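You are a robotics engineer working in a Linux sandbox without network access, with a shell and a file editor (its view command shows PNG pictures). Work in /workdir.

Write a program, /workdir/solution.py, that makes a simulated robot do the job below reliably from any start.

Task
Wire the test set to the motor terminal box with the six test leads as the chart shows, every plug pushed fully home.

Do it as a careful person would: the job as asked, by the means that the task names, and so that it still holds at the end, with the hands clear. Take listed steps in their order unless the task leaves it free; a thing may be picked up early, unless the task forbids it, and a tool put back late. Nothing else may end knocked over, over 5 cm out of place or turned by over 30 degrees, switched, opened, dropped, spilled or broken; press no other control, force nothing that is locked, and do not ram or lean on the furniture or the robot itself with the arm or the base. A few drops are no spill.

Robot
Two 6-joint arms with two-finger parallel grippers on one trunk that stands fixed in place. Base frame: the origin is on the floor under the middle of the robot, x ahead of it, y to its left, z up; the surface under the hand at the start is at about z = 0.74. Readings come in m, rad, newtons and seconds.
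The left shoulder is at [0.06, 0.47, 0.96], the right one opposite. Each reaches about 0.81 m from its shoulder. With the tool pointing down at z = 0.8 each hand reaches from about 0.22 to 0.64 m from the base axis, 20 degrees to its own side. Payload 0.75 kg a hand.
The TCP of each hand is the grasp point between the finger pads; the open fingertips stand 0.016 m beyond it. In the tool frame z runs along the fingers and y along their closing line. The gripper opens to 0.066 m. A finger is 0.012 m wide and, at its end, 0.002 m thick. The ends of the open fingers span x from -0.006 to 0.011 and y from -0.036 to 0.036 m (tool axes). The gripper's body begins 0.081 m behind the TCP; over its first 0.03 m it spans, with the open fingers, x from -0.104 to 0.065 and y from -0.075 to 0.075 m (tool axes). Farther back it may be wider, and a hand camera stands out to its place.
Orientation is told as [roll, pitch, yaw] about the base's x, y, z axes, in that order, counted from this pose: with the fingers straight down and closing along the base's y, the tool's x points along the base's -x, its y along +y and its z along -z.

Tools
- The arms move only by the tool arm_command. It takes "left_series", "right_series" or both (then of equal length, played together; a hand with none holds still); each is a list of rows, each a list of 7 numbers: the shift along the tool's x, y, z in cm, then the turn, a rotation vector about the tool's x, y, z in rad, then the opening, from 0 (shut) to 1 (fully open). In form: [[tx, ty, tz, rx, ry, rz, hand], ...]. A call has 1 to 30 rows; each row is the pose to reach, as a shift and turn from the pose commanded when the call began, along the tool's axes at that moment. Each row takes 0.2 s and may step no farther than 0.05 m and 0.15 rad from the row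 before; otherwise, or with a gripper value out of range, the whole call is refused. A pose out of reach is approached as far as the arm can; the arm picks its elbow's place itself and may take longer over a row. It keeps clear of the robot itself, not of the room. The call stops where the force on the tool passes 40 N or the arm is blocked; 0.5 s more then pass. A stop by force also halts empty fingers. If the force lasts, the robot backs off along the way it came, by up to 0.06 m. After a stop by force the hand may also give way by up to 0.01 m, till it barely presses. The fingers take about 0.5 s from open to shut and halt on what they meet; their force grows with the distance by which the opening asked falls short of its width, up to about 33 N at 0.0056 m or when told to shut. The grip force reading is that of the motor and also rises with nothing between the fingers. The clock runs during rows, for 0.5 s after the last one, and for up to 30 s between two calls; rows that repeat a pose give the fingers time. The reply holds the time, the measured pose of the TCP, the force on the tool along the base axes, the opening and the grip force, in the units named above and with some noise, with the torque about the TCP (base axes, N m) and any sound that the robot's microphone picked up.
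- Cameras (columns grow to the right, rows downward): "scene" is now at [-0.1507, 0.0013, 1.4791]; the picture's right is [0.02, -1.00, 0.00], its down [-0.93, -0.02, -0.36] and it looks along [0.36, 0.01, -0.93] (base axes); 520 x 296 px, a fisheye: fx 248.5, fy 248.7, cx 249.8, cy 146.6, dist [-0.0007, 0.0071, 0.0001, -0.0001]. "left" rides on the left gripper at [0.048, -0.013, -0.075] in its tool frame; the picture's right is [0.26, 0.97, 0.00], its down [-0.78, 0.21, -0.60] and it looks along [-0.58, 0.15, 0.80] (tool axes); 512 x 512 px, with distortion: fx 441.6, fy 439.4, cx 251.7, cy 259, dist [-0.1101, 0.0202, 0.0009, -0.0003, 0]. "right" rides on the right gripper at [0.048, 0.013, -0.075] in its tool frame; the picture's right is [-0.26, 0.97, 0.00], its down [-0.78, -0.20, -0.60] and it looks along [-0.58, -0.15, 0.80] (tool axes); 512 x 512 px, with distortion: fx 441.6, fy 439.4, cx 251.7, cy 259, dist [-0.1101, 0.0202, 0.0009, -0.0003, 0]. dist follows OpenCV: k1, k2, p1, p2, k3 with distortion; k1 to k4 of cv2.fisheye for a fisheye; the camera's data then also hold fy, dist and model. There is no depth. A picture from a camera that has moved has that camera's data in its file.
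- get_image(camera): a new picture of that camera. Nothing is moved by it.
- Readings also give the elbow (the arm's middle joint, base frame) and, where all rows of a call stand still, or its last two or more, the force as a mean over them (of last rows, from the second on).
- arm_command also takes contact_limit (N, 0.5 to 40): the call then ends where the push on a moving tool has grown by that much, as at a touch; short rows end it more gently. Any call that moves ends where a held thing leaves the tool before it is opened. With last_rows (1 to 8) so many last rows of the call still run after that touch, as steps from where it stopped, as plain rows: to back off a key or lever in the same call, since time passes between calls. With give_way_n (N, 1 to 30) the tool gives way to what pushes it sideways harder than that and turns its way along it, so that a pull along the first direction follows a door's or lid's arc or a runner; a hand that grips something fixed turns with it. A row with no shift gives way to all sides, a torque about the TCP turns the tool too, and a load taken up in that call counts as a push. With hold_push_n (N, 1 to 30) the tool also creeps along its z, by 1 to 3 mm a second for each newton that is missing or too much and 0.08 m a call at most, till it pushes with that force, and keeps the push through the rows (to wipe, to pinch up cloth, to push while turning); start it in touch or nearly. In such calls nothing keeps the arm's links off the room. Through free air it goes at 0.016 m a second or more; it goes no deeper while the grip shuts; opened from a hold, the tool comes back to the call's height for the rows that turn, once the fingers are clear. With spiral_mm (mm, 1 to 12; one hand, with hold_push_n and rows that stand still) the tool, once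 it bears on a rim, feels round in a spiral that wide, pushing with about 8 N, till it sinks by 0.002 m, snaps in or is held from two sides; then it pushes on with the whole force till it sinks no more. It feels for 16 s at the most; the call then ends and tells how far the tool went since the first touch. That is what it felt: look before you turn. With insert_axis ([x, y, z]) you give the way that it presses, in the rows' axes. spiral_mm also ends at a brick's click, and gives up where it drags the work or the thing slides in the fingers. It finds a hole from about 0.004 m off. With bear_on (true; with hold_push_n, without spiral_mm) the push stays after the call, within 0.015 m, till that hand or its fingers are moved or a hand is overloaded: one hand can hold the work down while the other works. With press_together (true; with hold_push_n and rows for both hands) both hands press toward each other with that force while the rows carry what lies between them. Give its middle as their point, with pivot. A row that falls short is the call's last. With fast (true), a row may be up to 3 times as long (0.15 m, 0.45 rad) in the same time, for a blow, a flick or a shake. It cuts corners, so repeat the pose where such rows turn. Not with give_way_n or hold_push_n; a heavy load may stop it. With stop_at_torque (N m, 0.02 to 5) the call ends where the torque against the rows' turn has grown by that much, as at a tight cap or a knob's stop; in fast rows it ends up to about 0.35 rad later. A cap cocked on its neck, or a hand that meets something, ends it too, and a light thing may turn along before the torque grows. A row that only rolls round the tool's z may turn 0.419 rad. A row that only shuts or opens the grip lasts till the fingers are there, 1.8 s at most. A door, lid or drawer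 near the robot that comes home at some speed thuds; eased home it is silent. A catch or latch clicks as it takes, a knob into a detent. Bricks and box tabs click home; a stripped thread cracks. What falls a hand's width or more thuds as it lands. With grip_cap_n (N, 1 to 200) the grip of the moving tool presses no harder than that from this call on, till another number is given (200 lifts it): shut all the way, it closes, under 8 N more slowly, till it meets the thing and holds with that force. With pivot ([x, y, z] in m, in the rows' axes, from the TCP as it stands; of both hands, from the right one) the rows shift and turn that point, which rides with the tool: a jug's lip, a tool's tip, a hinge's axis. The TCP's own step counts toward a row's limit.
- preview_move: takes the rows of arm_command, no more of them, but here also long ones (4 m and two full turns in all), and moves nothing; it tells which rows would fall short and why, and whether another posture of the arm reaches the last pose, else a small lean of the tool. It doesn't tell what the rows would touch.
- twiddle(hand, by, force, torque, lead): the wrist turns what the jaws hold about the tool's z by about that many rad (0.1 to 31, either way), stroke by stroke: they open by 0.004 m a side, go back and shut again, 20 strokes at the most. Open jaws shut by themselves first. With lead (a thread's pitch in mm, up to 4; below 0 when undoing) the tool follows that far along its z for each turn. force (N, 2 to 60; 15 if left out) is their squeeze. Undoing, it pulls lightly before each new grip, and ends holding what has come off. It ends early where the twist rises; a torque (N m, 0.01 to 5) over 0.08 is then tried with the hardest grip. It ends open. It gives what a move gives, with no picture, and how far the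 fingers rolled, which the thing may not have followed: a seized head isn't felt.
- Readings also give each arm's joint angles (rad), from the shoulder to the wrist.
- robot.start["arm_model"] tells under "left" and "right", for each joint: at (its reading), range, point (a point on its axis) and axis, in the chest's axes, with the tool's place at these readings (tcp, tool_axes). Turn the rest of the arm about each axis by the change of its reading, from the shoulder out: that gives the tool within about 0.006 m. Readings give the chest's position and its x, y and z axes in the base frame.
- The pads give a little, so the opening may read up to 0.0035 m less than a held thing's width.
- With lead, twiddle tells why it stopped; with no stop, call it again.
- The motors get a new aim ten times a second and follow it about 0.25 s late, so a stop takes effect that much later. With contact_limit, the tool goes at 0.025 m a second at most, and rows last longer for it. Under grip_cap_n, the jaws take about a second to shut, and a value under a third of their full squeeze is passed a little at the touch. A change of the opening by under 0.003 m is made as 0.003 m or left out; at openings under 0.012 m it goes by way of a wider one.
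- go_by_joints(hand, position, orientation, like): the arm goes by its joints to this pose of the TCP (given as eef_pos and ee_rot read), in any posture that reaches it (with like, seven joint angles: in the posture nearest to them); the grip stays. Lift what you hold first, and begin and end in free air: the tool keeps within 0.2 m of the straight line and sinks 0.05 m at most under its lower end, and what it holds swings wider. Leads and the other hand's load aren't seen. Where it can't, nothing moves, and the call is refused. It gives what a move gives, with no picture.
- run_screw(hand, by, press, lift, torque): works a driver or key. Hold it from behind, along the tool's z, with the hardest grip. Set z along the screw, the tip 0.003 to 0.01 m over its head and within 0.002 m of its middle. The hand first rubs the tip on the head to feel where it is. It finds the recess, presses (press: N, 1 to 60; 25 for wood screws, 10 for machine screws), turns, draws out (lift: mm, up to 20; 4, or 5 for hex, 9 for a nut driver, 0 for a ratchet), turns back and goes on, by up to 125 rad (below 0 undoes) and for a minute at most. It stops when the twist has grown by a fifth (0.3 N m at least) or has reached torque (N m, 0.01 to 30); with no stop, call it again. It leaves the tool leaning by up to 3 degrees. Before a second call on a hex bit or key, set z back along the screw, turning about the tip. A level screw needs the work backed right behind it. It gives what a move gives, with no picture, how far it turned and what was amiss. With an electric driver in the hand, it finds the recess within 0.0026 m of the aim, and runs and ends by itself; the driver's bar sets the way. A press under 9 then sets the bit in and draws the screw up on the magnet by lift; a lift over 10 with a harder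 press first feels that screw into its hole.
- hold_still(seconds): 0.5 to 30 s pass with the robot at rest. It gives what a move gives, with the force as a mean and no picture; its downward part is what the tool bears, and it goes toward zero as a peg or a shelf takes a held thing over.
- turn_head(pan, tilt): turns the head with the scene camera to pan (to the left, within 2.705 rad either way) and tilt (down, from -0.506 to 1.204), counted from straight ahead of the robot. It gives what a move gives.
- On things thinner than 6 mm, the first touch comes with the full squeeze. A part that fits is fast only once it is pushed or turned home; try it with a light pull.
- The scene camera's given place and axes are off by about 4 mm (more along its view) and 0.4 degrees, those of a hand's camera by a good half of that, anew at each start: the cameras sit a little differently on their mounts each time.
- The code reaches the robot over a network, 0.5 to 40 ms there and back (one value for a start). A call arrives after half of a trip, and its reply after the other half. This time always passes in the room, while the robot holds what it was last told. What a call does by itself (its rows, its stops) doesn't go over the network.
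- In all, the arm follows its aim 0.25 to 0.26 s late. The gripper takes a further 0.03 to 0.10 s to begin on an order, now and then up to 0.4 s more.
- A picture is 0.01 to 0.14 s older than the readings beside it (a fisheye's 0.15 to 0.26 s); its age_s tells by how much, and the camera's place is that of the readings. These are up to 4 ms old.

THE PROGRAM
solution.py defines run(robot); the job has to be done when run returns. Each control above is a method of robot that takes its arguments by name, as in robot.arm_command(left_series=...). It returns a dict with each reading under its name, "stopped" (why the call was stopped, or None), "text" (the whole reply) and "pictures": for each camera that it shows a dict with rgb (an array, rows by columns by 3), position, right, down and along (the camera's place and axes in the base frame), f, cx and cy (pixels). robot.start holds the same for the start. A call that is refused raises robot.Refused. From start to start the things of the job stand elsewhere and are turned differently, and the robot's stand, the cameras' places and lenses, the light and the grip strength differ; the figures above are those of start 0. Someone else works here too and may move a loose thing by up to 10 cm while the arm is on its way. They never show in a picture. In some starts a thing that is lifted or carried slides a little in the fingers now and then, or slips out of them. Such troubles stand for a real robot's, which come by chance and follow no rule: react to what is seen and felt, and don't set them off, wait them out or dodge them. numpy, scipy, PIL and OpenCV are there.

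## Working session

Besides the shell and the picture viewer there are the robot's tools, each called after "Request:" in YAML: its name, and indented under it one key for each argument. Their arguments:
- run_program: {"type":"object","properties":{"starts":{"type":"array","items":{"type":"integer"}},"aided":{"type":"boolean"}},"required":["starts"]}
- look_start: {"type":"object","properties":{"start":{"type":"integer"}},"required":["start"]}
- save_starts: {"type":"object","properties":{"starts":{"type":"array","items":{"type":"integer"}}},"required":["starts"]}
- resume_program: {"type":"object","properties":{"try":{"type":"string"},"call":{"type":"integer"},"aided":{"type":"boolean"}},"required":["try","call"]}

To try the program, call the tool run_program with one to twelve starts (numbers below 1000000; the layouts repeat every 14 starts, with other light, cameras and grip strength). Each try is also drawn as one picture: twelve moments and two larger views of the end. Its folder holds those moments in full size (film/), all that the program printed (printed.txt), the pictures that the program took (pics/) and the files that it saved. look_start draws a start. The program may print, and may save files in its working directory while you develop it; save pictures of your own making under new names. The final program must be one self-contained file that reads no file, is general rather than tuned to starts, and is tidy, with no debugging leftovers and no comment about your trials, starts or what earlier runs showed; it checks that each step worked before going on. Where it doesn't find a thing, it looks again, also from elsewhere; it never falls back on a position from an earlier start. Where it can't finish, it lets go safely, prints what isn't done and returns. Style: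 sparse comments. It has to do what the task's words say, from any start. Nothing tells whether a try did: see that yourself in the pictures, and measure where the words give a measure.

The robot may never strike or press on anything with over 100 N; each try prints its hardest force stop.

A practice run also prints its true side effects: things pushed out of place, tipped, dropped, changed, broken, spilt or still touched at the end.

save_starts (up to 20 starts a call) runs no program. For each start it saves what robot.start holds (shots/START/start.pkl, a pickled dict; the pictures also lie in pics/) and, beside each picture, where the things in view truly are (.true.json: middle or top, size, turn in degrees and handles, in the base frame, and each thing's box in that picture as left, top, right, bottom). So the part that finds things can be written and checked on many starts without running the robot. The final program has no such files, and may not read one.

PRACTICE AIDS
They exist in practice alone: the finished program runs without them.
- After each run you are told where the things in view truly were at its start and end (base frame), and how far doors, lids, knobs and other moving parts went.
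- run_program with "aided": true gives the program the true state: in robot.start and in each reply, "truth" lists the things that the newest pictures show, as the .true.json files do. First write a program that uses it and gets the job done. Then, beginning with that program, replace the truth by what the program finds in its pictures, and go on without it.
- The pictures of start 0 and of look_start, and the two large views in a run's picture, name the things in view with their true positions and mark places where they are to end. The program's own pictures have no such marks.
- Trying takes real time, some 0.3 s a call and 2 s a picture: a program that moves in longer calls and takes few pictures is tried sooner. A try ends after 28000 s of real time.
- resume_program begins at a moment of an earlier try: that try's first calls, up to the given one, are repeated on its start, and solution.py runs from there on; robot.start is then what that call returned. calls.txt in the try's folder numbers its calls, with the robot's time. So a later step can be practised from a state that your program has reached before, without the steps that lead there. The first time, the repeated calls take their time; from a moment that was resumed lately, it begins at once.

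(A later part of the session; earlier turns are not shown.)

View /workdir/dev/v.png

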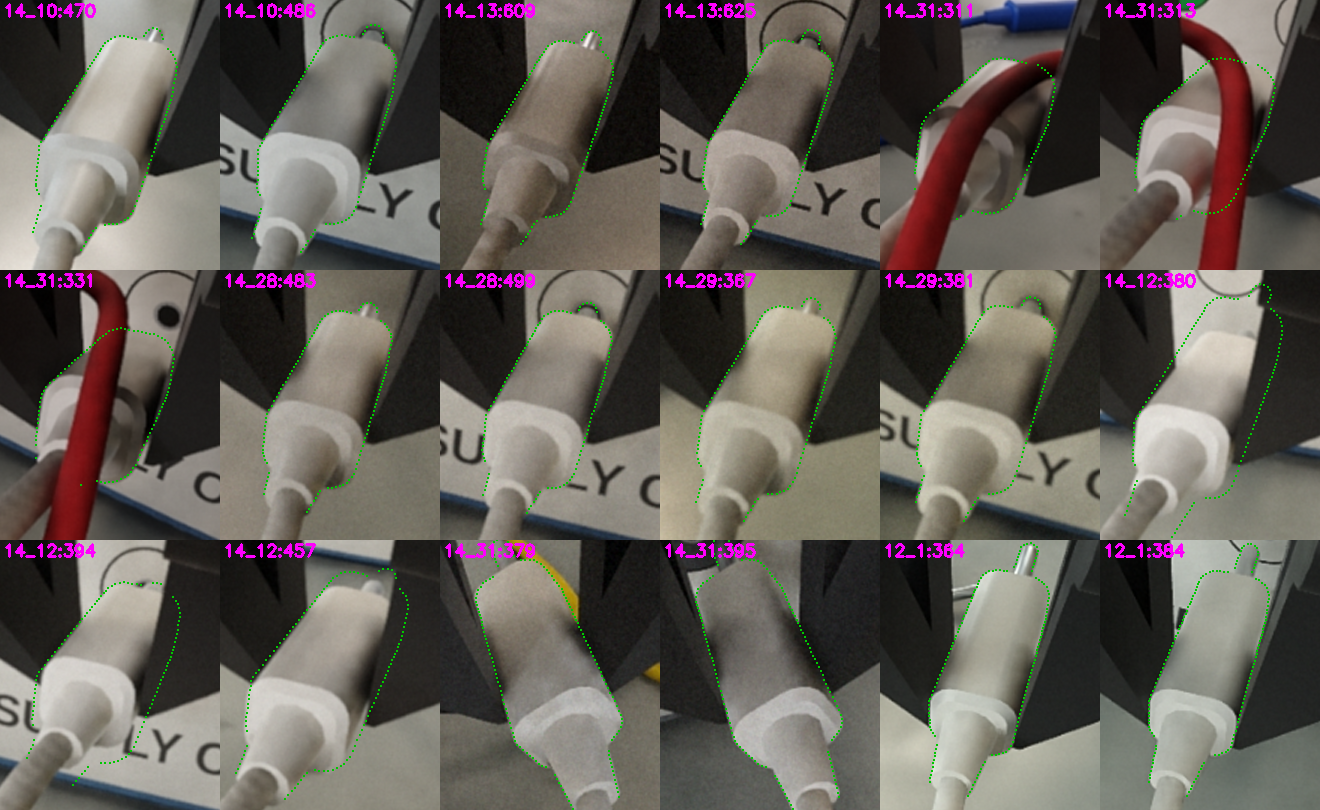

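```bash
cd /workdir && wc -l src/*.py && cat src/a_head.py src/e_plug.py
```

```text
  171 src/a_head.py
   97 src/b_fit.py
  168 src/c_panel.py
  102 src/c_read.py
  218 src/d_arm.py
  269 src/e_plug.py
  102 src/f_room.py
  650 src/g_job.py
 1777 total
"""Wire the test set to the motor terminal box as the hook-up chart shows."""
import contextlib
import copy
import functools
import itertools

import cv2
import numpy as np
from scipy import ndimage as ndi
from scipy.optimize import least_squares, linear_sum_assignment
from scipy.spatial.transform import Rotation

TABLE = 0.74
SIDE = {"left": 1, "right": -1}
JAW = 0.066

# Panel frame: origin mid socket row, x into the box, y to the left, z up.
SOCKET_STEP, SOCKET_HEIGHT, RING = 0.038, 0.055, 0.010
FACE_HALF, FACE_TOP, FACE_BOTTOM = 0.119, 0.064, 0.049
BOX_HALF, BOX_HEIGHT, BOX_DEPTH = 0.125, 0.125, 0.125

# Plug frame: origin mid body, x towards the pin, z up.
BODY_HALF, BODY_RADIUS, PIN_END, PIN_RADIUS, BOOT_END = 0.016, 0.0064, 0.033, 0.0017, -0.0285
HOME = PIN_END - BODY_HALF

rad = np.radians


class Setback(Exception):
    """A step did not work out; the job may try it another way."""


class Impasse(Setback):
    """Trying again at once would not help."""


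# ---------------------------------------------------------------- geometry

def pose(position=(0, 0, 0), rotation=None):
    T = np.eye(4)
    T[:3, 3] = position
    if rotation is not None:
        T[:3, :3] = rotation
    return T


def tidy(T):
    return pose(T[:3, 3], Rotation.from_matrix(T[:3, :3]).as_matrix())


def inv(T):
    return pose(-T[:3, :3].T @ T[:3, 3], T[:3, :3].T)


def apply(T, points):
    return np.asarray(points, float) @ T[:3, :3].T + T[:3, 3]


def turn(vector):
    return cv2.Rodrigues(np.array(vector, float))[0]


def turn_of(R):
    return Rotation.from_matrix(R[:3, :3]).as_rotvec()


def nudge(x):
    return pose(x[:3], turn(x[3:6]))


def gap(A, B):
    """Shift and turn from pose A to pose B, in the outer axes."""
    return np.r_[B[:3, 3] - A[:3, 3], turn_of(B[:3, :3] @ A[:3, :3].T)]


def blend(A, B, share):
    d = gap(A, B) * share
    return pose(A[:3, 3] + d[:3], turn(d[3:]) @ A[:3, :3])


def shifted(T, shift):
    return pose(T[:3, 3] + shift, T[:3, :3])


def flat(x, y, z, yaw):
    return pose((x, y, z), turn((0, 0, yaw)))


def yaw_of(T):
    return np.arctan2(T[1, 0], T[0, 0])


def wrap(angle):
    return (angle + np.pi) % (2 * np.pi) - np.pi


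DOWN = np.diag([-1.0, 1.0, -1.0])


def tool_axes(lean, yaw=0.0, roll=0.0):
    """Fingers down, then leaning so that they point ahead, then rolled and yawed."""
    return turn((0, 0, yaw)) @ turn((roll, 0, 0)) @ turn((0, -lean, 0)) @ DOWN


# ---------------------------------------------------------------- pictures

class View:
    """A picture with its lens and the camera's pose."""

    def __init__(self, data):
        self.rgb = np.asarray(data["rgb"])[..., :3].astype(np.float32)
        axes = np.array([data["right"], data["down"], data["along"]], float).T
        self.told = pose(data["position"], Rotation.from_matrix(axes).as_matrix())
        self.pose = self.told
        self.K = np.array([[data["f"], 0, data["cx"]], [0, data.get("fy", data["f"]), data["cy"]], [0, 0, 1.0]])
        self.dist = np.array(data.get("dist", np.zeros(5)), float)
        self.fisheye = data.get("model") == "fisheye"
        self.free = np.ones(self.rgb.shape[:2], np.float32)

    def lens(self, X):
        depth = np.maximum(X[..., 2], 1e-3)
        x, y, k = X[..., 0] / depth, X[..., 1] / depth, self.dist
        r2 = x * x + y * y
        if self.fisheye:
            r = np.sqrt(r2) + 1e-9
            t = np.arctan(r)
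            g = t * np.polyval([k[3], k[2], k[1], k[0], 1], t * t) / r
            u, v = x * g, y * g
        else:
            g = np.polyval([k[4], k[1], k[0], 1], np.minimum(r2, 2))
            u = x * g + 2 * k[2] * x * y + k[3] * np.minimum(r2 + 2 * x * x, 6)
            v = y * g + 2 * k[3] * x * y + k[2] * np.minimum(r2 + 2 * y * y, 6)
        return np.stack([u * self.K[0, 0] + self.K[0, 2], v * self.K[1, 1] + self.K[1, 2]], -1)

    def pixels(self, points):
        return self.lens(apply(inv(self.pose), points))

    def rays(self, uv):
        n = cv2.undistortPointsIter(np.asarray(uv, float).reshape(-1, 1, 2), self.K, self.dist, None, None, (3, 20, 1e-6))
        return np.c_[n.reshape(-1, 2), np.ones(len(n))]


def sample(image, uv):
    uv = np.clip(uv, -1e4, 1e4).astype(np.float32)
    if uv.ndim == 2:
        return sample(image, uv[None])[0]
    return cv2.remap(image, uv[..., 0], uv[..., 1], cv2.INTER_LINEAR)


def blur(image, sigma):
    return cv2.GaussianBlur(image, (0, 0), sigma)


def correlate(image, template, mask=None):
    score = cv2.matchTemplate(image, template, cv2.TM_CCOEFF_NORMED, mask=mask)
    score[~np.isfinite(score) | (np.abs(score) > 1.01)] = 0
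    return score


def peak_offset(before, at, after):
    return np.clip(0.5 * (before - after) / np.minimum(before - 2 * at + after, -1e-9), -1, 1)


def peak(score):
    """Column, row and height of the highest value, to a fraction of a cell."""
    r, c = np.unravel_index(score.argmax(), score.shape)
    dc = peak_offset(*score[r, c - 1:c + 2]) if 0 < c < score.shape[1] - 1 else 0
    dr = peak_offset(*score[r - 1:r + 2, c]) if 0 < r < score.shape[0] - 1 else 0
    return c + dc, r + dr, score[r, c]


# ---------------------------------------------------------------- plugs

HUES = {"red": (0.82, -0.43, -0.38), "yellow": (0.46, 0.36, -0.82), "green": (-0.69, 0.72, -0.03), "blue": (-0.63, -0.13, 0.77)}
COLOURS = [*HUES, "white", "black"]
LYING = TABLE + BODY_RADIUS


def lathe(*rings, square=0.0):
    """Corners of a solid along x; each ring is (x, radius), and `square` flattens its four sides."""
    angle = (np.arange(16) + 0.5) * np.pi / 8
    round_part = np.c_[np.cos(angle), np.sin(angle)]
    return np.vstack([np.c_[np.full(16, x), (r - square) * round_part / np.cos(np.pi / 16) + square * np.sign(round_part)] for x, r in rings])


BODY = lathe((-BODY_HALF, 0.0054), (0.001 - BODY_HALF, BODY_RADIUS), (BODY_HALF - 0.001, BODY_RADIUS), (BODY_HALF, 0.0054), square=0.00225)
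PIN = lathe((BODY_HALF, PIN_RADIUS), (PIN_END - 0.0013, PIN_RADIUS), (PIN_END, 0.0009))
BOOT = lathe((-BODY_HALF, 0.00415), (BOOT_END, 0.0025))


def tones(view):
    """The picture in log colours, with the bench's colour as zero."""
    if not hasattr(view, "tones"):
        image = np.log(view.rgb + 10)
        uv = np.mgrid[8:image.shape[1]:16, 8:image.shape[0]:16].reshape(2, -1).T
        rays = view.rays(uv) @ view.pose[:3, :3].T
        hits = view.pose[:3, 3] + rays * (TABLE - view.pose[2, 3]) / np.minimum(rays[:, 2:], -1e-3)
        free = sample(view.free, uv) > 0.5
        bench = free & (hits[:, 0] > 0.25) & (hits[:, 0] < 0.52)
        view.tones = image - np.median(sample(image, uv)[bench if bench.sum() > 40 else free], 0)
    return view.tones


def share_of(colour, image):
    """How much of this colour each of these tones has; the bench and other colours have none."""
    chroma = image - image.mean(-1, keepdims=True)
    strength = np.linalg.norm(chroma, axis=-1) + 1e-6
    if colour in HUES:
        return strength * np.exp(8 * (chroma @ np.float32(HUES[colour]) / strength - 1))
    return (image.mean(-1) * (1 if colour == "white" else -1)).clip(-0.4, 0.9) * np.exp(-(strength / 0.22) ** 2)


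def likeness(view, colour):
    """A picture in which this colour is bright."""
    if colour in HUES:
        return (view.rgb - view.rgb.mean(2, keepdims=True)) @ np.float32(HUES[colour])
    return view.rgb.mean(2) * (1 if colour == "white" else -1)


def plug_outline(view, T):
    """Silhouette points of a plug, their normals, and their part: 0 body, 1 pin, 2 boot."""
    solids = (BODY, PIN, BOOT)
    hulls = [cv2.convexHull(view.lens(apply(T, solid)).astype(np.float32)) for solid in solids]
    size = 0.001 * view.K[0, 0] / T[2, 3]
    kept = []
    for k, solid in enumerate(solids):
        points, normals = outline(view, T, solid, max(1.0, 0.6 * size))
        keep = np.array([all(cv2.pointPolygonTest(hull, tuple(uv), True) < -0.6 * size for j, hull in enumerate(hulls) if j != k)
                         for uv in view.lens(apply(T, points))])
        if solid is BOOT:
            keep &= points[:, 0] > BOOT_END + 0.001
        kept.append((points[keep], normals[keep], np.full(keep.sum(), k)))
    return [np.concatenate(column) for column in zip(*kept)]


def fit_plug(view, colour, prior, spread, reaches, start=None, pin=True, height=False):
    """Fit a plug's pose in the camera frame; also tells the share of each part's outline that was found."""
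    T, image = prior if start is None else start, likeness(view, colour)
    if T[2, 3] < 0.04:
        return T, np.zeros(3), np.zeros(3)
    size, about = view.K[0, 0] / T[2, 3], prior
    if height:
        about, spread = inv(view.pose) @ flat(*(view.pose @ prior)[:3, 3], yaw_of(view.pose @ prior)), spread * (1, 1, 0.01, 1, 1, 1)
    for reach in reaches:
        points, normals, part = plug_outline(view, T)
        if not pin:
            points, normals, part = (column[(part != 1) & (points[:, 0] < BODY_HALF - 0.002)] for column in (points, normals, part))
        uv, reach = view.lens(apply(T, points)), max(1.5, reach * size)
        found, strength = find_edges(view.free, image, uv, normals, reach, 1)
        metal = (part == 1) | (colour == "white" and reach < 0.0008 * size)
        if metal.any():
            found[metal], strength[metal] = find_edges(view.free, tones(view) * 100, uv[metal], normals[metal], min(reach, max(1.5, 0.002 * size)))
        keep = strength > 2.5
        if keep.sum() < 12:
            return T, np.zeros(3), np.zeros(3)
        T, miss = solve_pose(view, T, points[keep], found[keep], normals[keep], prior, spread, about, max(0.6, 0.00035 * size))
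    shown = np.bincount(part, sample(view.free, uv) > 0.99, 3)
    hits = np.bincount(part[keep][miss < max(0.8, 0.0005 * size)], minlength=3)
    return T, hits / np.maximum(shown, 4), shown / np.maximum(np.bincount(part, minlength=3), 1)


def merit(fit):
    _, hits, shown = fit
    weights = np.array([0.6, 0.15, 0.25]) * (shown > 0.25)
    return hits @ weights / max(weights.sum(), 0.6)


def rolled(T, angle):
    return T @ nudge([0, 0, 0, angle, 0, 0])


def best_fit(fits, enough, rate=merit):
    """The best of these fits; those after one that is good enough are never made."""
    best = None
    for fit in fits:
        if best is None or rate(fit) > rate(best) + 0.02:
            best = fit
        if rate(best) > enough:
            break
    return best


def bench_map(view, boxes, centre, size):
    """The bench seen from above at 1 mm a cell: tones, where they are valid, and each cell's place."""
    steps = np.arange(-size / 2, size / 2, 0.001)
    grid = np.stack(np.broadcast_arrays(centre[0] + steps[:, None], centre[1] + steps[None, :], LYING), -1)
    uv, eye = view.pixels(grid), view.pose[:3, 3]
    valid = (sample(view.free, uv) > 0.99) & (np.linalg.norm(grid - eye, axis=-1) < 3.2 * (eye[2] - LYING))
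    valid &= (grid[..., 0] > 0.24) & (grid[..., 0] < 0.68) & ((grid - eye) @ view.pose[:3, 2] > 0.03)
    for box in boxes:
        foot = apply(inv(box), grid)
        valid &= (foot[..., 0] < 0) | (np.abs(foot[..., 1]) > BOX_HALF)
        corners = np.array(list(itertools.product((0, BOX_DEPTH), (-BOX_HALF, BOX_HALF), (-SOCKET_HEIGHT, BOX_HEIGHT - SOCKET_HEIGHT))))
        start, end = apply(inv(box), eye), foot
        with np.errstate(divide="ignore", invalid="ignore"):
            near, far = (corners[0] - start) / (end - start), (corners[-1] - start) / (end - start)
        valid &= np.minimum(near, far).max(-1) > np.minimum(np.maximum(near, far).min(-1), 1)
    return sample(tones(view), uv), valid, grid


def plug_stamp(colour, yaw):
    """A lying plug from above at 2 mm a cell, the patch round it, and its body."""
    x, y = np.mgrid[-47:47, -47:47] + 0.5
    ahead, aside = x * np.cos(yaw) + y * np.sin(yaw), np.abs(y * np.cos(yaw) - x * np.sin(yaw))
    body = (np.abs(ahead) < 16.5) & (aside < 6.6)
    tail = (ahead < 0) & (aside < np.interp(ahead, (-28.5, -16), (2, 4.2)))
    pin = (ahead > 16.5) & (ahead < 33) & (aside < 1.8)
    layers = np.dstack([(body | tail) + pin * {"black": -0.6, "white": 0.7}.get(colour, 0), (np.abs(ahead) < 41) & (aside < 13), body])
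    return cv2.resize(layers.astype(np.float32), (47, 47), interpolation=cv2.INTER_AREA).transpose(2, 0, 1)


def is_plug(view, colour, T):
    """Tells a plug from a cable or a glint: a black one by its bright pin, the others by their outline."""
    if colour == "black":
        strips = [apply(T, np.c_[np.linspace(0.02, 0.03, 8), np.full(8, aside / 1000), np.zeros(8)]) for aside in (-7, -2, -1, 0, 1, 2, 7)]
        levels = [np.median(sample(tones(view), view.pixels(strip)).mean(1)) for strip in strips]
        return max(levels[1:-1]) > max(levels[0], levels[-1]) + 0.07
    hits = fit_plug(view, colour, inv(view.pose) @ T, np.array([0.002, 0.002, 0.002, 0.01, 0.03, 0.1]), (0.003, 0.0015, 0.001))[1]
    return hits[0] > 0.6 and hits[2] > 0.35


def find_plugs(view, boxes, centre, size, colour):
    """Plugs of this colour that lie on the bench in this picture, as (quality, pose), the best first."""
    image, valid, grid = bench_map(view, boxes, centre, size)
    fine, least = (share_of(colour, image) * valid).astype(np.float32), {"white": 0.08, "black": 0.25}.get(colour, 0.25)
    if cv2.erode(fine, np.ones((5, 5))).max() < least:
        return []
    shown, shares = (blur(layer.astype(np.float32), 0.8)[::2, ::2] for layer in (valid, fine))
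    squares, yaws, scores = shares ** 2 / (shown + 1e-3), rad(np.arange(0, 360, 7.5)), []
    for yaw in yaws:
        stamp, patch, body = plug_stamp(colour, yaw)
        n, s, ss, m, mm, sm, core = (cv2.filter2D(layer, -1, kernel, borderType=cv2.BORDER_CONSTANT) for layer, kernel in (
            (shown, patch), (shown, patch * stamp), (shown, patch * stamp ** 2), (shares, patch), (squares, patch),
            (shares, patch * stamp), (shown, body / body.sum())))
        n = n + 1e-3
        together, spread = sm - s * m / n, np.maximum(ss - s * s / n, 1)
        score = together / np.sqrt(spread * np.maximum(mm - m * m / n, 1e-3)) * (n / patch.sum()).clip(0, 1) ** 0.4
        scores.append(score * (together > least * spread) * (core > 0.9))
    scores, plugs = np.array(scores), []
    best = scores.max(0)
    for r, c in np.argwhere((best == cv2.dilate(best, np.ones((11, 11), np.uint8))) & (best > (0.66 if colour == "white" else 0.6))):
        k = scores[:, r, c].argmax()
        T = flat(*grid[2 * r, 2 * c], yaws[k] + yaws[1] * peak_offset(*scores[np.arange(k - 1, k + 2) % len(yaws), r, c]))
        dbg("cand", colour, T[:3, 3], np.degrees(yaw_of(T)), best[r, c])
        if is_plug(view, colour, T):
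            plugs.append((float(best[r, c]), T))
    return sorted(plugs, key=lambda plug: -plug[0])


def refit_lying(view, boxes, colour, guess, least):
    """A closer fit of a lying plug; it is sought round about if it has moved."""
    def fits(near):
        starts = [(0, 0), (0, 5), (6, 0), (-6, 0), (-12, 0), (12, 0), (-8, 10)]
        for (ahead, up), roll in itertools.product(starts, (0, np.pi / 4)):
            start = rolled(inv(view.pose) @ flat(*near[:2, 3], LYING + 0.001, yaw_of(near)) @ pose((ahead / 1000, 0, up / 1000)), roll)
            T = fit_plug(view, colour, start, np.array([0.006, 0.006, 0.006, 0.01, 0.03, 0.2]), (0.005, 0.002), height=True)[0]
            yield fit_plug(view, colour, T, np.array([0.002, 0.002, 0.002, 0.2, 0.05, 0.05]), (0.0015, 0.001, 0.0007))

    def rate(fit):
        height = (view.pose @ fit[0])[2, 3] - LYING
        return merit(fit) - (min(height, 0) / 0.012) ** 2 - (max(height, 0) / 0.04) ** 2

    best = best_fit(fits(guess), 0.88, rate)
    if rate(best) < 0.8:
        others = [T for _, T in find_plugs(view, boxes, guess[:2, 3], 0.24, colour)]
        for T in sorted(others, key=lambda T: np.linalg.norm(T[:2, 3] - guess[:2, 3]))[:1]:
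            if rate(best) < 0.55 or np.linalg.norm(T[:2, 3] - guess[:2, 3]) < 0.03:
                best = max(best, best_fit(fits(T), 0.88, rate), key=rate)
    dbg("refit", *best[1:], rate(best))
    dbg_data("fit", T=best[0], colour=colour, guess=guess, what="lying")
    T = view.pose @ best[0]
    return shifted(T, (0, 0, max(0, LYING - 0.003 - T[2, 3]))) if rate(best) > least and best[2][0] > 0.4 else None


def rear_edges(view, T):
    """Points and normals on the upper rims of the body's rear face and of the boot's two ends."""
    points, normals = [], []
    for ring in (BODY[16:32], BOOT[:16], BOOT[16:]):
        at, outward = outline(view, T, ring, 0.0006 * view.K[0, 0] / T[2, 3])
        ahead = view.lens(apply(T, at + (0.001, 0, 0))) - view.lens(apply(T, at))
        upper = (ahead * outward).sum(1) > 0
        points.append(at[upper])
        normals.append(outward[upper])
    return np.vstack(points), np.vstack(normals)


def edge_scores(view, slopes, T, shifts):
    """How well a plug's edges show at this pose, under each of these shifts along its own axes."""
    points, normals = (np.vstack(parts) for parts in zip(plug_outline(view, T)[:2], rear_edges(view, T)))
    uv = view.lens(apply(T, points + shifts[:, None]))
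    slope, shown = sample(slopes, uv).reshape(*uv.shape, 2), sample(view.free, uv)
    across = np.abs((slope * normals[:, None]).sum(-1)).max(-1)
    along = np.abs((slope * normals[:, None, ::-1] * [1, -1]).sum(-1)).max(-1)
    clear = (across - along).clip(0)
    return ((clear / (clear + SAT) - 0.3) * shown).mean(1) + 0.3


SAT = 0.015


def fit_held(view, mount, opening, colour, held, fresh):
    """The plug's pose in the tool frame, or None. It may have slid and tilted in the plane between the fingers."""
    view = copy.copy(view)
    hide_fingers(view, mount, opening, 2, [np.sign(mount[1, 3])])
    layers = (np.log(view.rgb.mean(2) + 15), likeness(view, colour) / 150)
    slopes = np.dstack([ndi.gaussian_filter(layer, 1.5, order=order) for layer in layers for order in ((0, 1), (1, 0))])
    plane = inv(upright(inv(held)))
    plane = inv(mount) @ shifted(plane @ flat(0, 0, 0, -np.arcsin(plane[1, 0] / np.sign(plane[1, 1]))), (0, -plane[1, 3], 0))
    corner = np.pi / 4 - np.arccos(min(1, (opening - 0.0074) / 0.0064))
    rolls = (corner, -corner, 0) if fresh and corner > 0.1 else (turn_of(inv(plane) @ inv(mount) @ held)[0],)
    shifts = np.array(list(itertools.product(np.arange(-10, 12.1, 1), [0], np.arange(-5, 7.1, 0.6)))) / 1000
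    choices = []
    for pitch, roll in itertools.product(np.arange(-0.42, 0.43, 0.06), rolls):
        T = rolled(plane @ nudge([0, 0, 0, 0, pitch, 0]), roll)
        moves = shifts @ plane[:3, :3].T
        scores = edge_scores(view, slopes, T, moves @ T[:3, :3]) - 0.1 * pitch ** 2 - 200 * (shifts ** 2).sum(1)
        choices.append((scores.max(), shifted(T, moves[scores.argmax()])))
    spread, fits = np.array([0.001, 0.0003, 0.001, 0.03, 0.04, 0.02]), []
    for _, T in sorted(choices, key=lambda choice: -choice[0])[:3]:
        fit = fit_plug(view, colour, T, spread, (0.0007, 0.0005))
        fits.append((edge_scores(view, slopes, fit[0], np.zeros((1, 3)))[0], fit))
    if not fresh:
        fit = fit_plug(view, colour, inv(mount) @ held, spread / 20, (0.0005,))
        fits.append((edge_scores(view, slopes, fit[0], np.zeros((1, 3)))[0] + 0.03, fit))
    score, best = max(fits, key=lambda fit: fit[0])
    dbg("held", gap(np.eye(4), inv(held) @ mount @ best[0]) * 1e3, *best[1:], np.array([f[0] for f in fits]).round(2))
    dbg_data("fit", T=best[0], colour=colour, prior=inv(mount) @ held, what="held", fresh=fresh)
    return mount @ best[0] if best[1][0] > 0.4 else None


def seated_depth(view, colour, seat):
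    """How deep the pin is in its socket, or None if no such plug shows there."""
    prior, spread = inv(view.pose) @ seat, np.array([0.005, 0.0003, 0.0003, 0.3, 0.02, 0.02])
    T, hits, shown = best_fit((fit_plug(view, colour, rolled(prior, roll), spread, (0.003, 0.0015, 0.001, 0.0007), rolled(prior @ pose((-out, 0, 0)), roll), False)
                               for out in (0, 0.004, 0.008) for roll in (0, np.pi / 4)), 0.8)
    dbg("seat", gap(np.eye(4), inv(prior) @ T) * 1e3, hits, shown)
    dbg_data("fit", T=T, colour=colour, prior=prior, what="seat")
    return HOME + (inv(prior) @ T)[0, 3] if hits[0] > 0.4 and shown[0] > 0.5 else None
```

```bash
cd /workdir && cat src/d_arm.py
```

```text
# ---------------------------------------------------------------- arms

class Arm:
    """One arm. Poses given to it are true ones: it allows for its joints' offsets, droop and friction."""

    JOINTS = [0, 1, 3, 4, 5, 6]
    FRICTION = np.array([0.0065, 0.013, 0.008, 0.002, 0.002, 0.003])
    STIFFNESS = np.array([90.0, 200.0, 240.0, 70.0, 110.0, 50.0])

    def __init__(self, robot, name):
        self.robot, self.name, self.side = robot, name, SIDE[name]
        start = robot.start
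        model, chest = start["arm_model"][name], pose(start["chest position"], np.array(start["chest axes"]).T)
        self.zero = np.array(model["at"])[self.JOINTS]
        self.limits = np.array(model["range"])[self.JOINTS]
        self.points = apply(chest, model["point"])[self.JOINTS]
        self.axes = np.array(model["axis"])[self.JOINTS] @ chest[:3, :3].T
        self.axes /= np.linalg.norm(self.axes, axis=1, keepdims=True)
        self.home = chest @ pose(model["tcp"], Rotation.from_matrix(np.array(model["tool_axes"]).T).as_matrix())
        self.offset = np.zeros(6)
        self.offsets = []
        self.trim = np.zeros((2, 6))
        self.snapped = False
        self.read(start)
        self.told_mount = self.mount = inv(self.reading) @ View(start["pictures"][name]).told
        self.grip = min(1.0, self.opening / JAW)
        self.resync()

    def forward(self, q):
        """Tool pose, Jacobian and joint positions."""
        T, axes, points = np.eye(4), [], []
        for axis, point, angle in zip(self.axes, self.points, q - self.zero):
            axes.append(T[:3, :3] @ axis)
            points.append(T[:3, :3] @ point + T[:3, 3])
            R = turn(axis * angle)
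            T = T @ pose(point - R @ point, R)
        T, axes, points = T @ self.home, np.array(axes), np.array(points)
        return T, np.vstack([np.cross(axes, T[:3, 3] - points).T, axes.T]), points

    def inverse(self, T, q):
        q = np.array(q, float)
        for _ in range(40):
            now, J, _ = self.forward(q)
            miss = gap(now, T)
            if np.abs(miss).max() < 2e-6:
                break
            step = np.linalg.solve(J.T @ J + 1e-6 * np.eye(6), J.T @ miss)
            q += step / max(1, np.abs(step).max() / 0.3)
        return q, np.abs(miss).max() < 1e-3

    def posture(self, T, elbow=0.6):
        """Joint angles for a tool pose, if it is within easy reach and clear of the wrist's dead point."""
        wrist = apply(T @ inv(self.home), self.points[4]) - self.points[1]
        longest = np.linalg.norm(np.diff(self.points[[1, 2, 4]], axis=0), axis=1).sum()
        if np.linalg.norm(wrist) > longest:
            return None
        swing = -self.side * np.arctan2(wrist[1], wrist[0])
        heading = self.side * np.arctan2(-T[0, 1], T[1, 1])
        for roll in (0, 2 * np.pi):
            twist = wrap(swing + heading)
            q, solved = self.inverse(T, (swing, 0.3, 1.6, 0, 1.0, twist - roll * np.sign(twist)))
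            inside = (q > self.limits[:, 0] + 0.08).all() and (q < self.limits[:, 1] - 0.08).all()
            if solved and inside and q[2] > elbow and abs(q[3]) < 1.6 and q[4] > 0.22:
                return q
        return None

    def droop(self, q):
        """How far the aim must lead each joint to bear the arm's weight."""
        T, _, points = self.forward(q)
        out = np.cross(self.axes[0] * np.sign(self.axes[0, 2]), turn(self.axes[0] * (q[0] - self.zero[0])) @ self.axes[1]) * -1
        elbow, wrist, tool = ((p - points[1]) @ out for p in (points[2], points[4], T[:3, 3]))
        return np.array([0, -0.012 * elbow - 0.028 * wrist - 0.008 * tool, -0.022 * (wrist - elbow) - 0.006 * (tool - elbow), 0, 0, 0])

    def read(self, reply):
        name = self.name
        self.reading = pose(reply[name + "_eef_pos"], Rotation.from_euler("xyz", reply[name + "_ee_rot"]).as_matrix() @ DOWN)
        joints = np.array(reply[name + "_joint angles"])[self.JOINTS]
        self.q, solved = self.inverse(self.reading, joints)
        if not solved or np.abs(self.q - joints).max() > 0.05:
            self.q = joints
        self.opening = reply[name + "_opening"]
        self.force = np.array(reply.get(name + "_mean force", reply[name + "_ft_force"]))

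    def resync(self):
        self.aim = self.forward(self.q + self.droop(self.q))[0]

    @property
    def tool(self):
        return self.forward(self.q + self.offset)[0]

    def look(self):
        reply = self.robot.get_image(camera=self.name)
        self.listen(reply)
        view = View(reply["pictures"][self.name])
        self.reading = view.told @ inv(self.told_mount)
        q, solved = self.inverse(self.reading, self.q)
        if solved and np.abs(q - self.q).max() < 0.05:
            self.q = q
        view.pose = self.tool @ self.mount
        hide_fingers(view, self.mount, self.opening)
        dbg_view(self, view)
        return view

    def correct(self, view, camera):
        """Take a camera pose that was measured in a picture as the true one."""
        view.pose = camera
        for _ in range(3):
            T, J, _ = self.forward(self.q + self.offset)
            J = J * np.r_[1, 1, 1, 0.1, 0.1, 0.1][:, None]
            miss = gap(T, camera @ inv(self.mount)) * np.r_[1, 1, 1, 0.1, 0.1, 0.1]
            self.offset += np.linalg.solve(J.T @ J + 1e-6 * np.eye(6), J.T @ miss - 1e-6 * self.offset)
        if not self.offsets or np.abs(self.q - self.offsets[-1][0]).max() > 0.25:
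            self.offsets.append((self.q, self.offset.copy()))

    def expect(self, tool):
        """Take the joint offsets that were measured in postures like this pose's."""
        q = self.posture(tool, 0.35)
        if self.offsets and q is not None:
            postures, offsets = map(np.array, zip(*self.offsets))
            weights = np.exp(-(((postures - q) * (1, 1, 1, 0.5, 0.5, 0.3)) ** 2).sum(1) / 0.18) + 0.01
            self.offset = weights @ offsets / weights.sum()

    def send(self, aims, grip=None):
        """Play commanded poses as rows; tells whether the arm was stopped or fell short."""
        self.grip = self.grip if grip is None else grip
        for first in range(0, len(aims), 30):
            batch = [inv(self.aim) @ T for T in aims[first:first + 30]]
            rows = [[*(100 * T[:3, 3]).tolist(), *turn_of(T).tolist(), float(self.grip)] for T in batch]
            try:
                reply = self.robot.arm_command(**{self.name + "_series": rows})
            except self.robot.Refused as refusal:
                raise Setback(f"a move was refused: {refusal}")
            self.aim = tidy(self.aim @ batch[-1])
            self.read(reply)
            self.listen(reply)
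            dbg_move(self, reply)
            if reply["stopped"] or "out of reach" in reply["text"]:
                self.resync()
                return True
        return False

    def listen(self, reply):
        self.snapped |= any(line.startswith("heard") and "snap" in line for line in reply["text"].splitlines())

    def lead(self, q, way):
        """The aim's lead on each joint that just slides it the given way (-1, 0 or 1)."""
        edges = self.droop(q) + self.trim + np.outer((-1, 1), self.FRICTION)
        return edges.mean(0) + way * (edges[1] - edges[0]) / 2

    def route(self, goals, step=0.04):
        """True joint angles along straight lines through these tool poses, or None."""
        path = [self.q + self.offset]
        for goal in goals:
            first, last = path[-1], self.posture(goal, 0.35)
            start = self.forward(first)[0]
            if last is None:
                last, solved = self.inverse(goal, first)
                if not solved or np.abs(last - first).max() > 0.8:
                    return None
            count = int(max(np.linalg.norm(goal[:3, 3] - start[:3, 3]) / step, np.abs(last - first).max() / 0.15)) + 1
            for share in np.arange(1, count + 1) / count:
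                seed = first + share * (last - first)
                q, solved = self.inverse(pose(blend(start, goal, share)[:3, 3], self.forward(seed)[0][:3, :3]), seed)
                path.append(q if solved and np.abs(q - seed).max() < 0.8 else seed)
        return path

    def move(self, *goals, grip=None, step=0.04, rest=2, learn=True):
        path = self.route(goals, step)
        if path is None:
            raise Setback(f"the {self.name} hand cannot reach {goals[-1][:3, 3].round(2)}")
        joints = np.array(path) - self.offset
        aims = [self.forward(q + self.lead(q, np.clip((q - before) / 0.002, -1, 1)))[0] for before, q in zip(joints, joints[1:])]
        if self.send(self.spaced(aims) + aims[-1:] * rest, grip):
            raise Setback(f"the {self.name} hand met something")
        if learn:
            self.learn_friction(joints[-2], joints[-1])

    def creep(self, goal, push=(0, 0, 0), learn=True):
        """A short, exact step that also bears on something with the given force."""
        q, solved = self.inverse(goal, self.q + self.offset)
        if not solved:
            raise Setback(f"the {self.name} hand cannot reach {goal[:3, 3].round(2)}")
        before, q = self.q, q - self.offset
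        strain = self.forward(q)[1][:3].T @ push / self.STIFFNESS
        aim = self.forward(q + self.lead(q, np.clip((q - before) / 0.001, -1, 1)) + strain)[0]
        stopped = self.send(self.spaced([blend(self.aim, aim, 0.5), aim]) + [aim] * 2)
        dbg("creep", (q - before) * 1e3, (q - self.q) * 1e3)
        if learn and not stopped:
            self.learn_friction(before, q, 0.6)
        return stopped

    def spaced(self, aims):
        rows = [self.aim]
        for T in aims:
            d, first = gap(rows[-1], T), rows[-1]
            count = int(max(np.linalg.norm(d[:3]) / 0.048, np.linalg.norm(d[3:]) / 0.14)) + 1
            rows += [blend(first, T, (k + 1) / count) for k in range(count)]
        return rows[1:]

    def learn_friction(self, before, wanted, gain=0.5):
        slid = wanted - before
        for j in np.flatnonzero((np.abs(slid) > 0.001) & (np.abs(wanted - self.q).max() < 0.05)):
            change = gain * np.clip(wanted[j] - self.q[j], -0.01, 0.01)
            self.trim[:, j] += 0.3 * change
            self.trim[int(slid[j] > 0), j] += 0.7 * change
        self.trim = self.trim.clip(-0.04, 0.04)

    def set_grip(self, width, rest=2):
        self.send([self.aim] * rest, min(1.0, width / JAW))

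    def aimed_at(self, target, distance, lean, yaw, through=(0, 0, 0.016)):
        """The tool pose that shows the target at this distance, in line with a point of the tool."""
        eye = self.mount[:3, 3]
        ray = (through - eye) / np.linalg.norm(through - eye)
        R = tool_axes(lean, yaw)
        return pose(target - R @ (eye + distance * ray), R)
```

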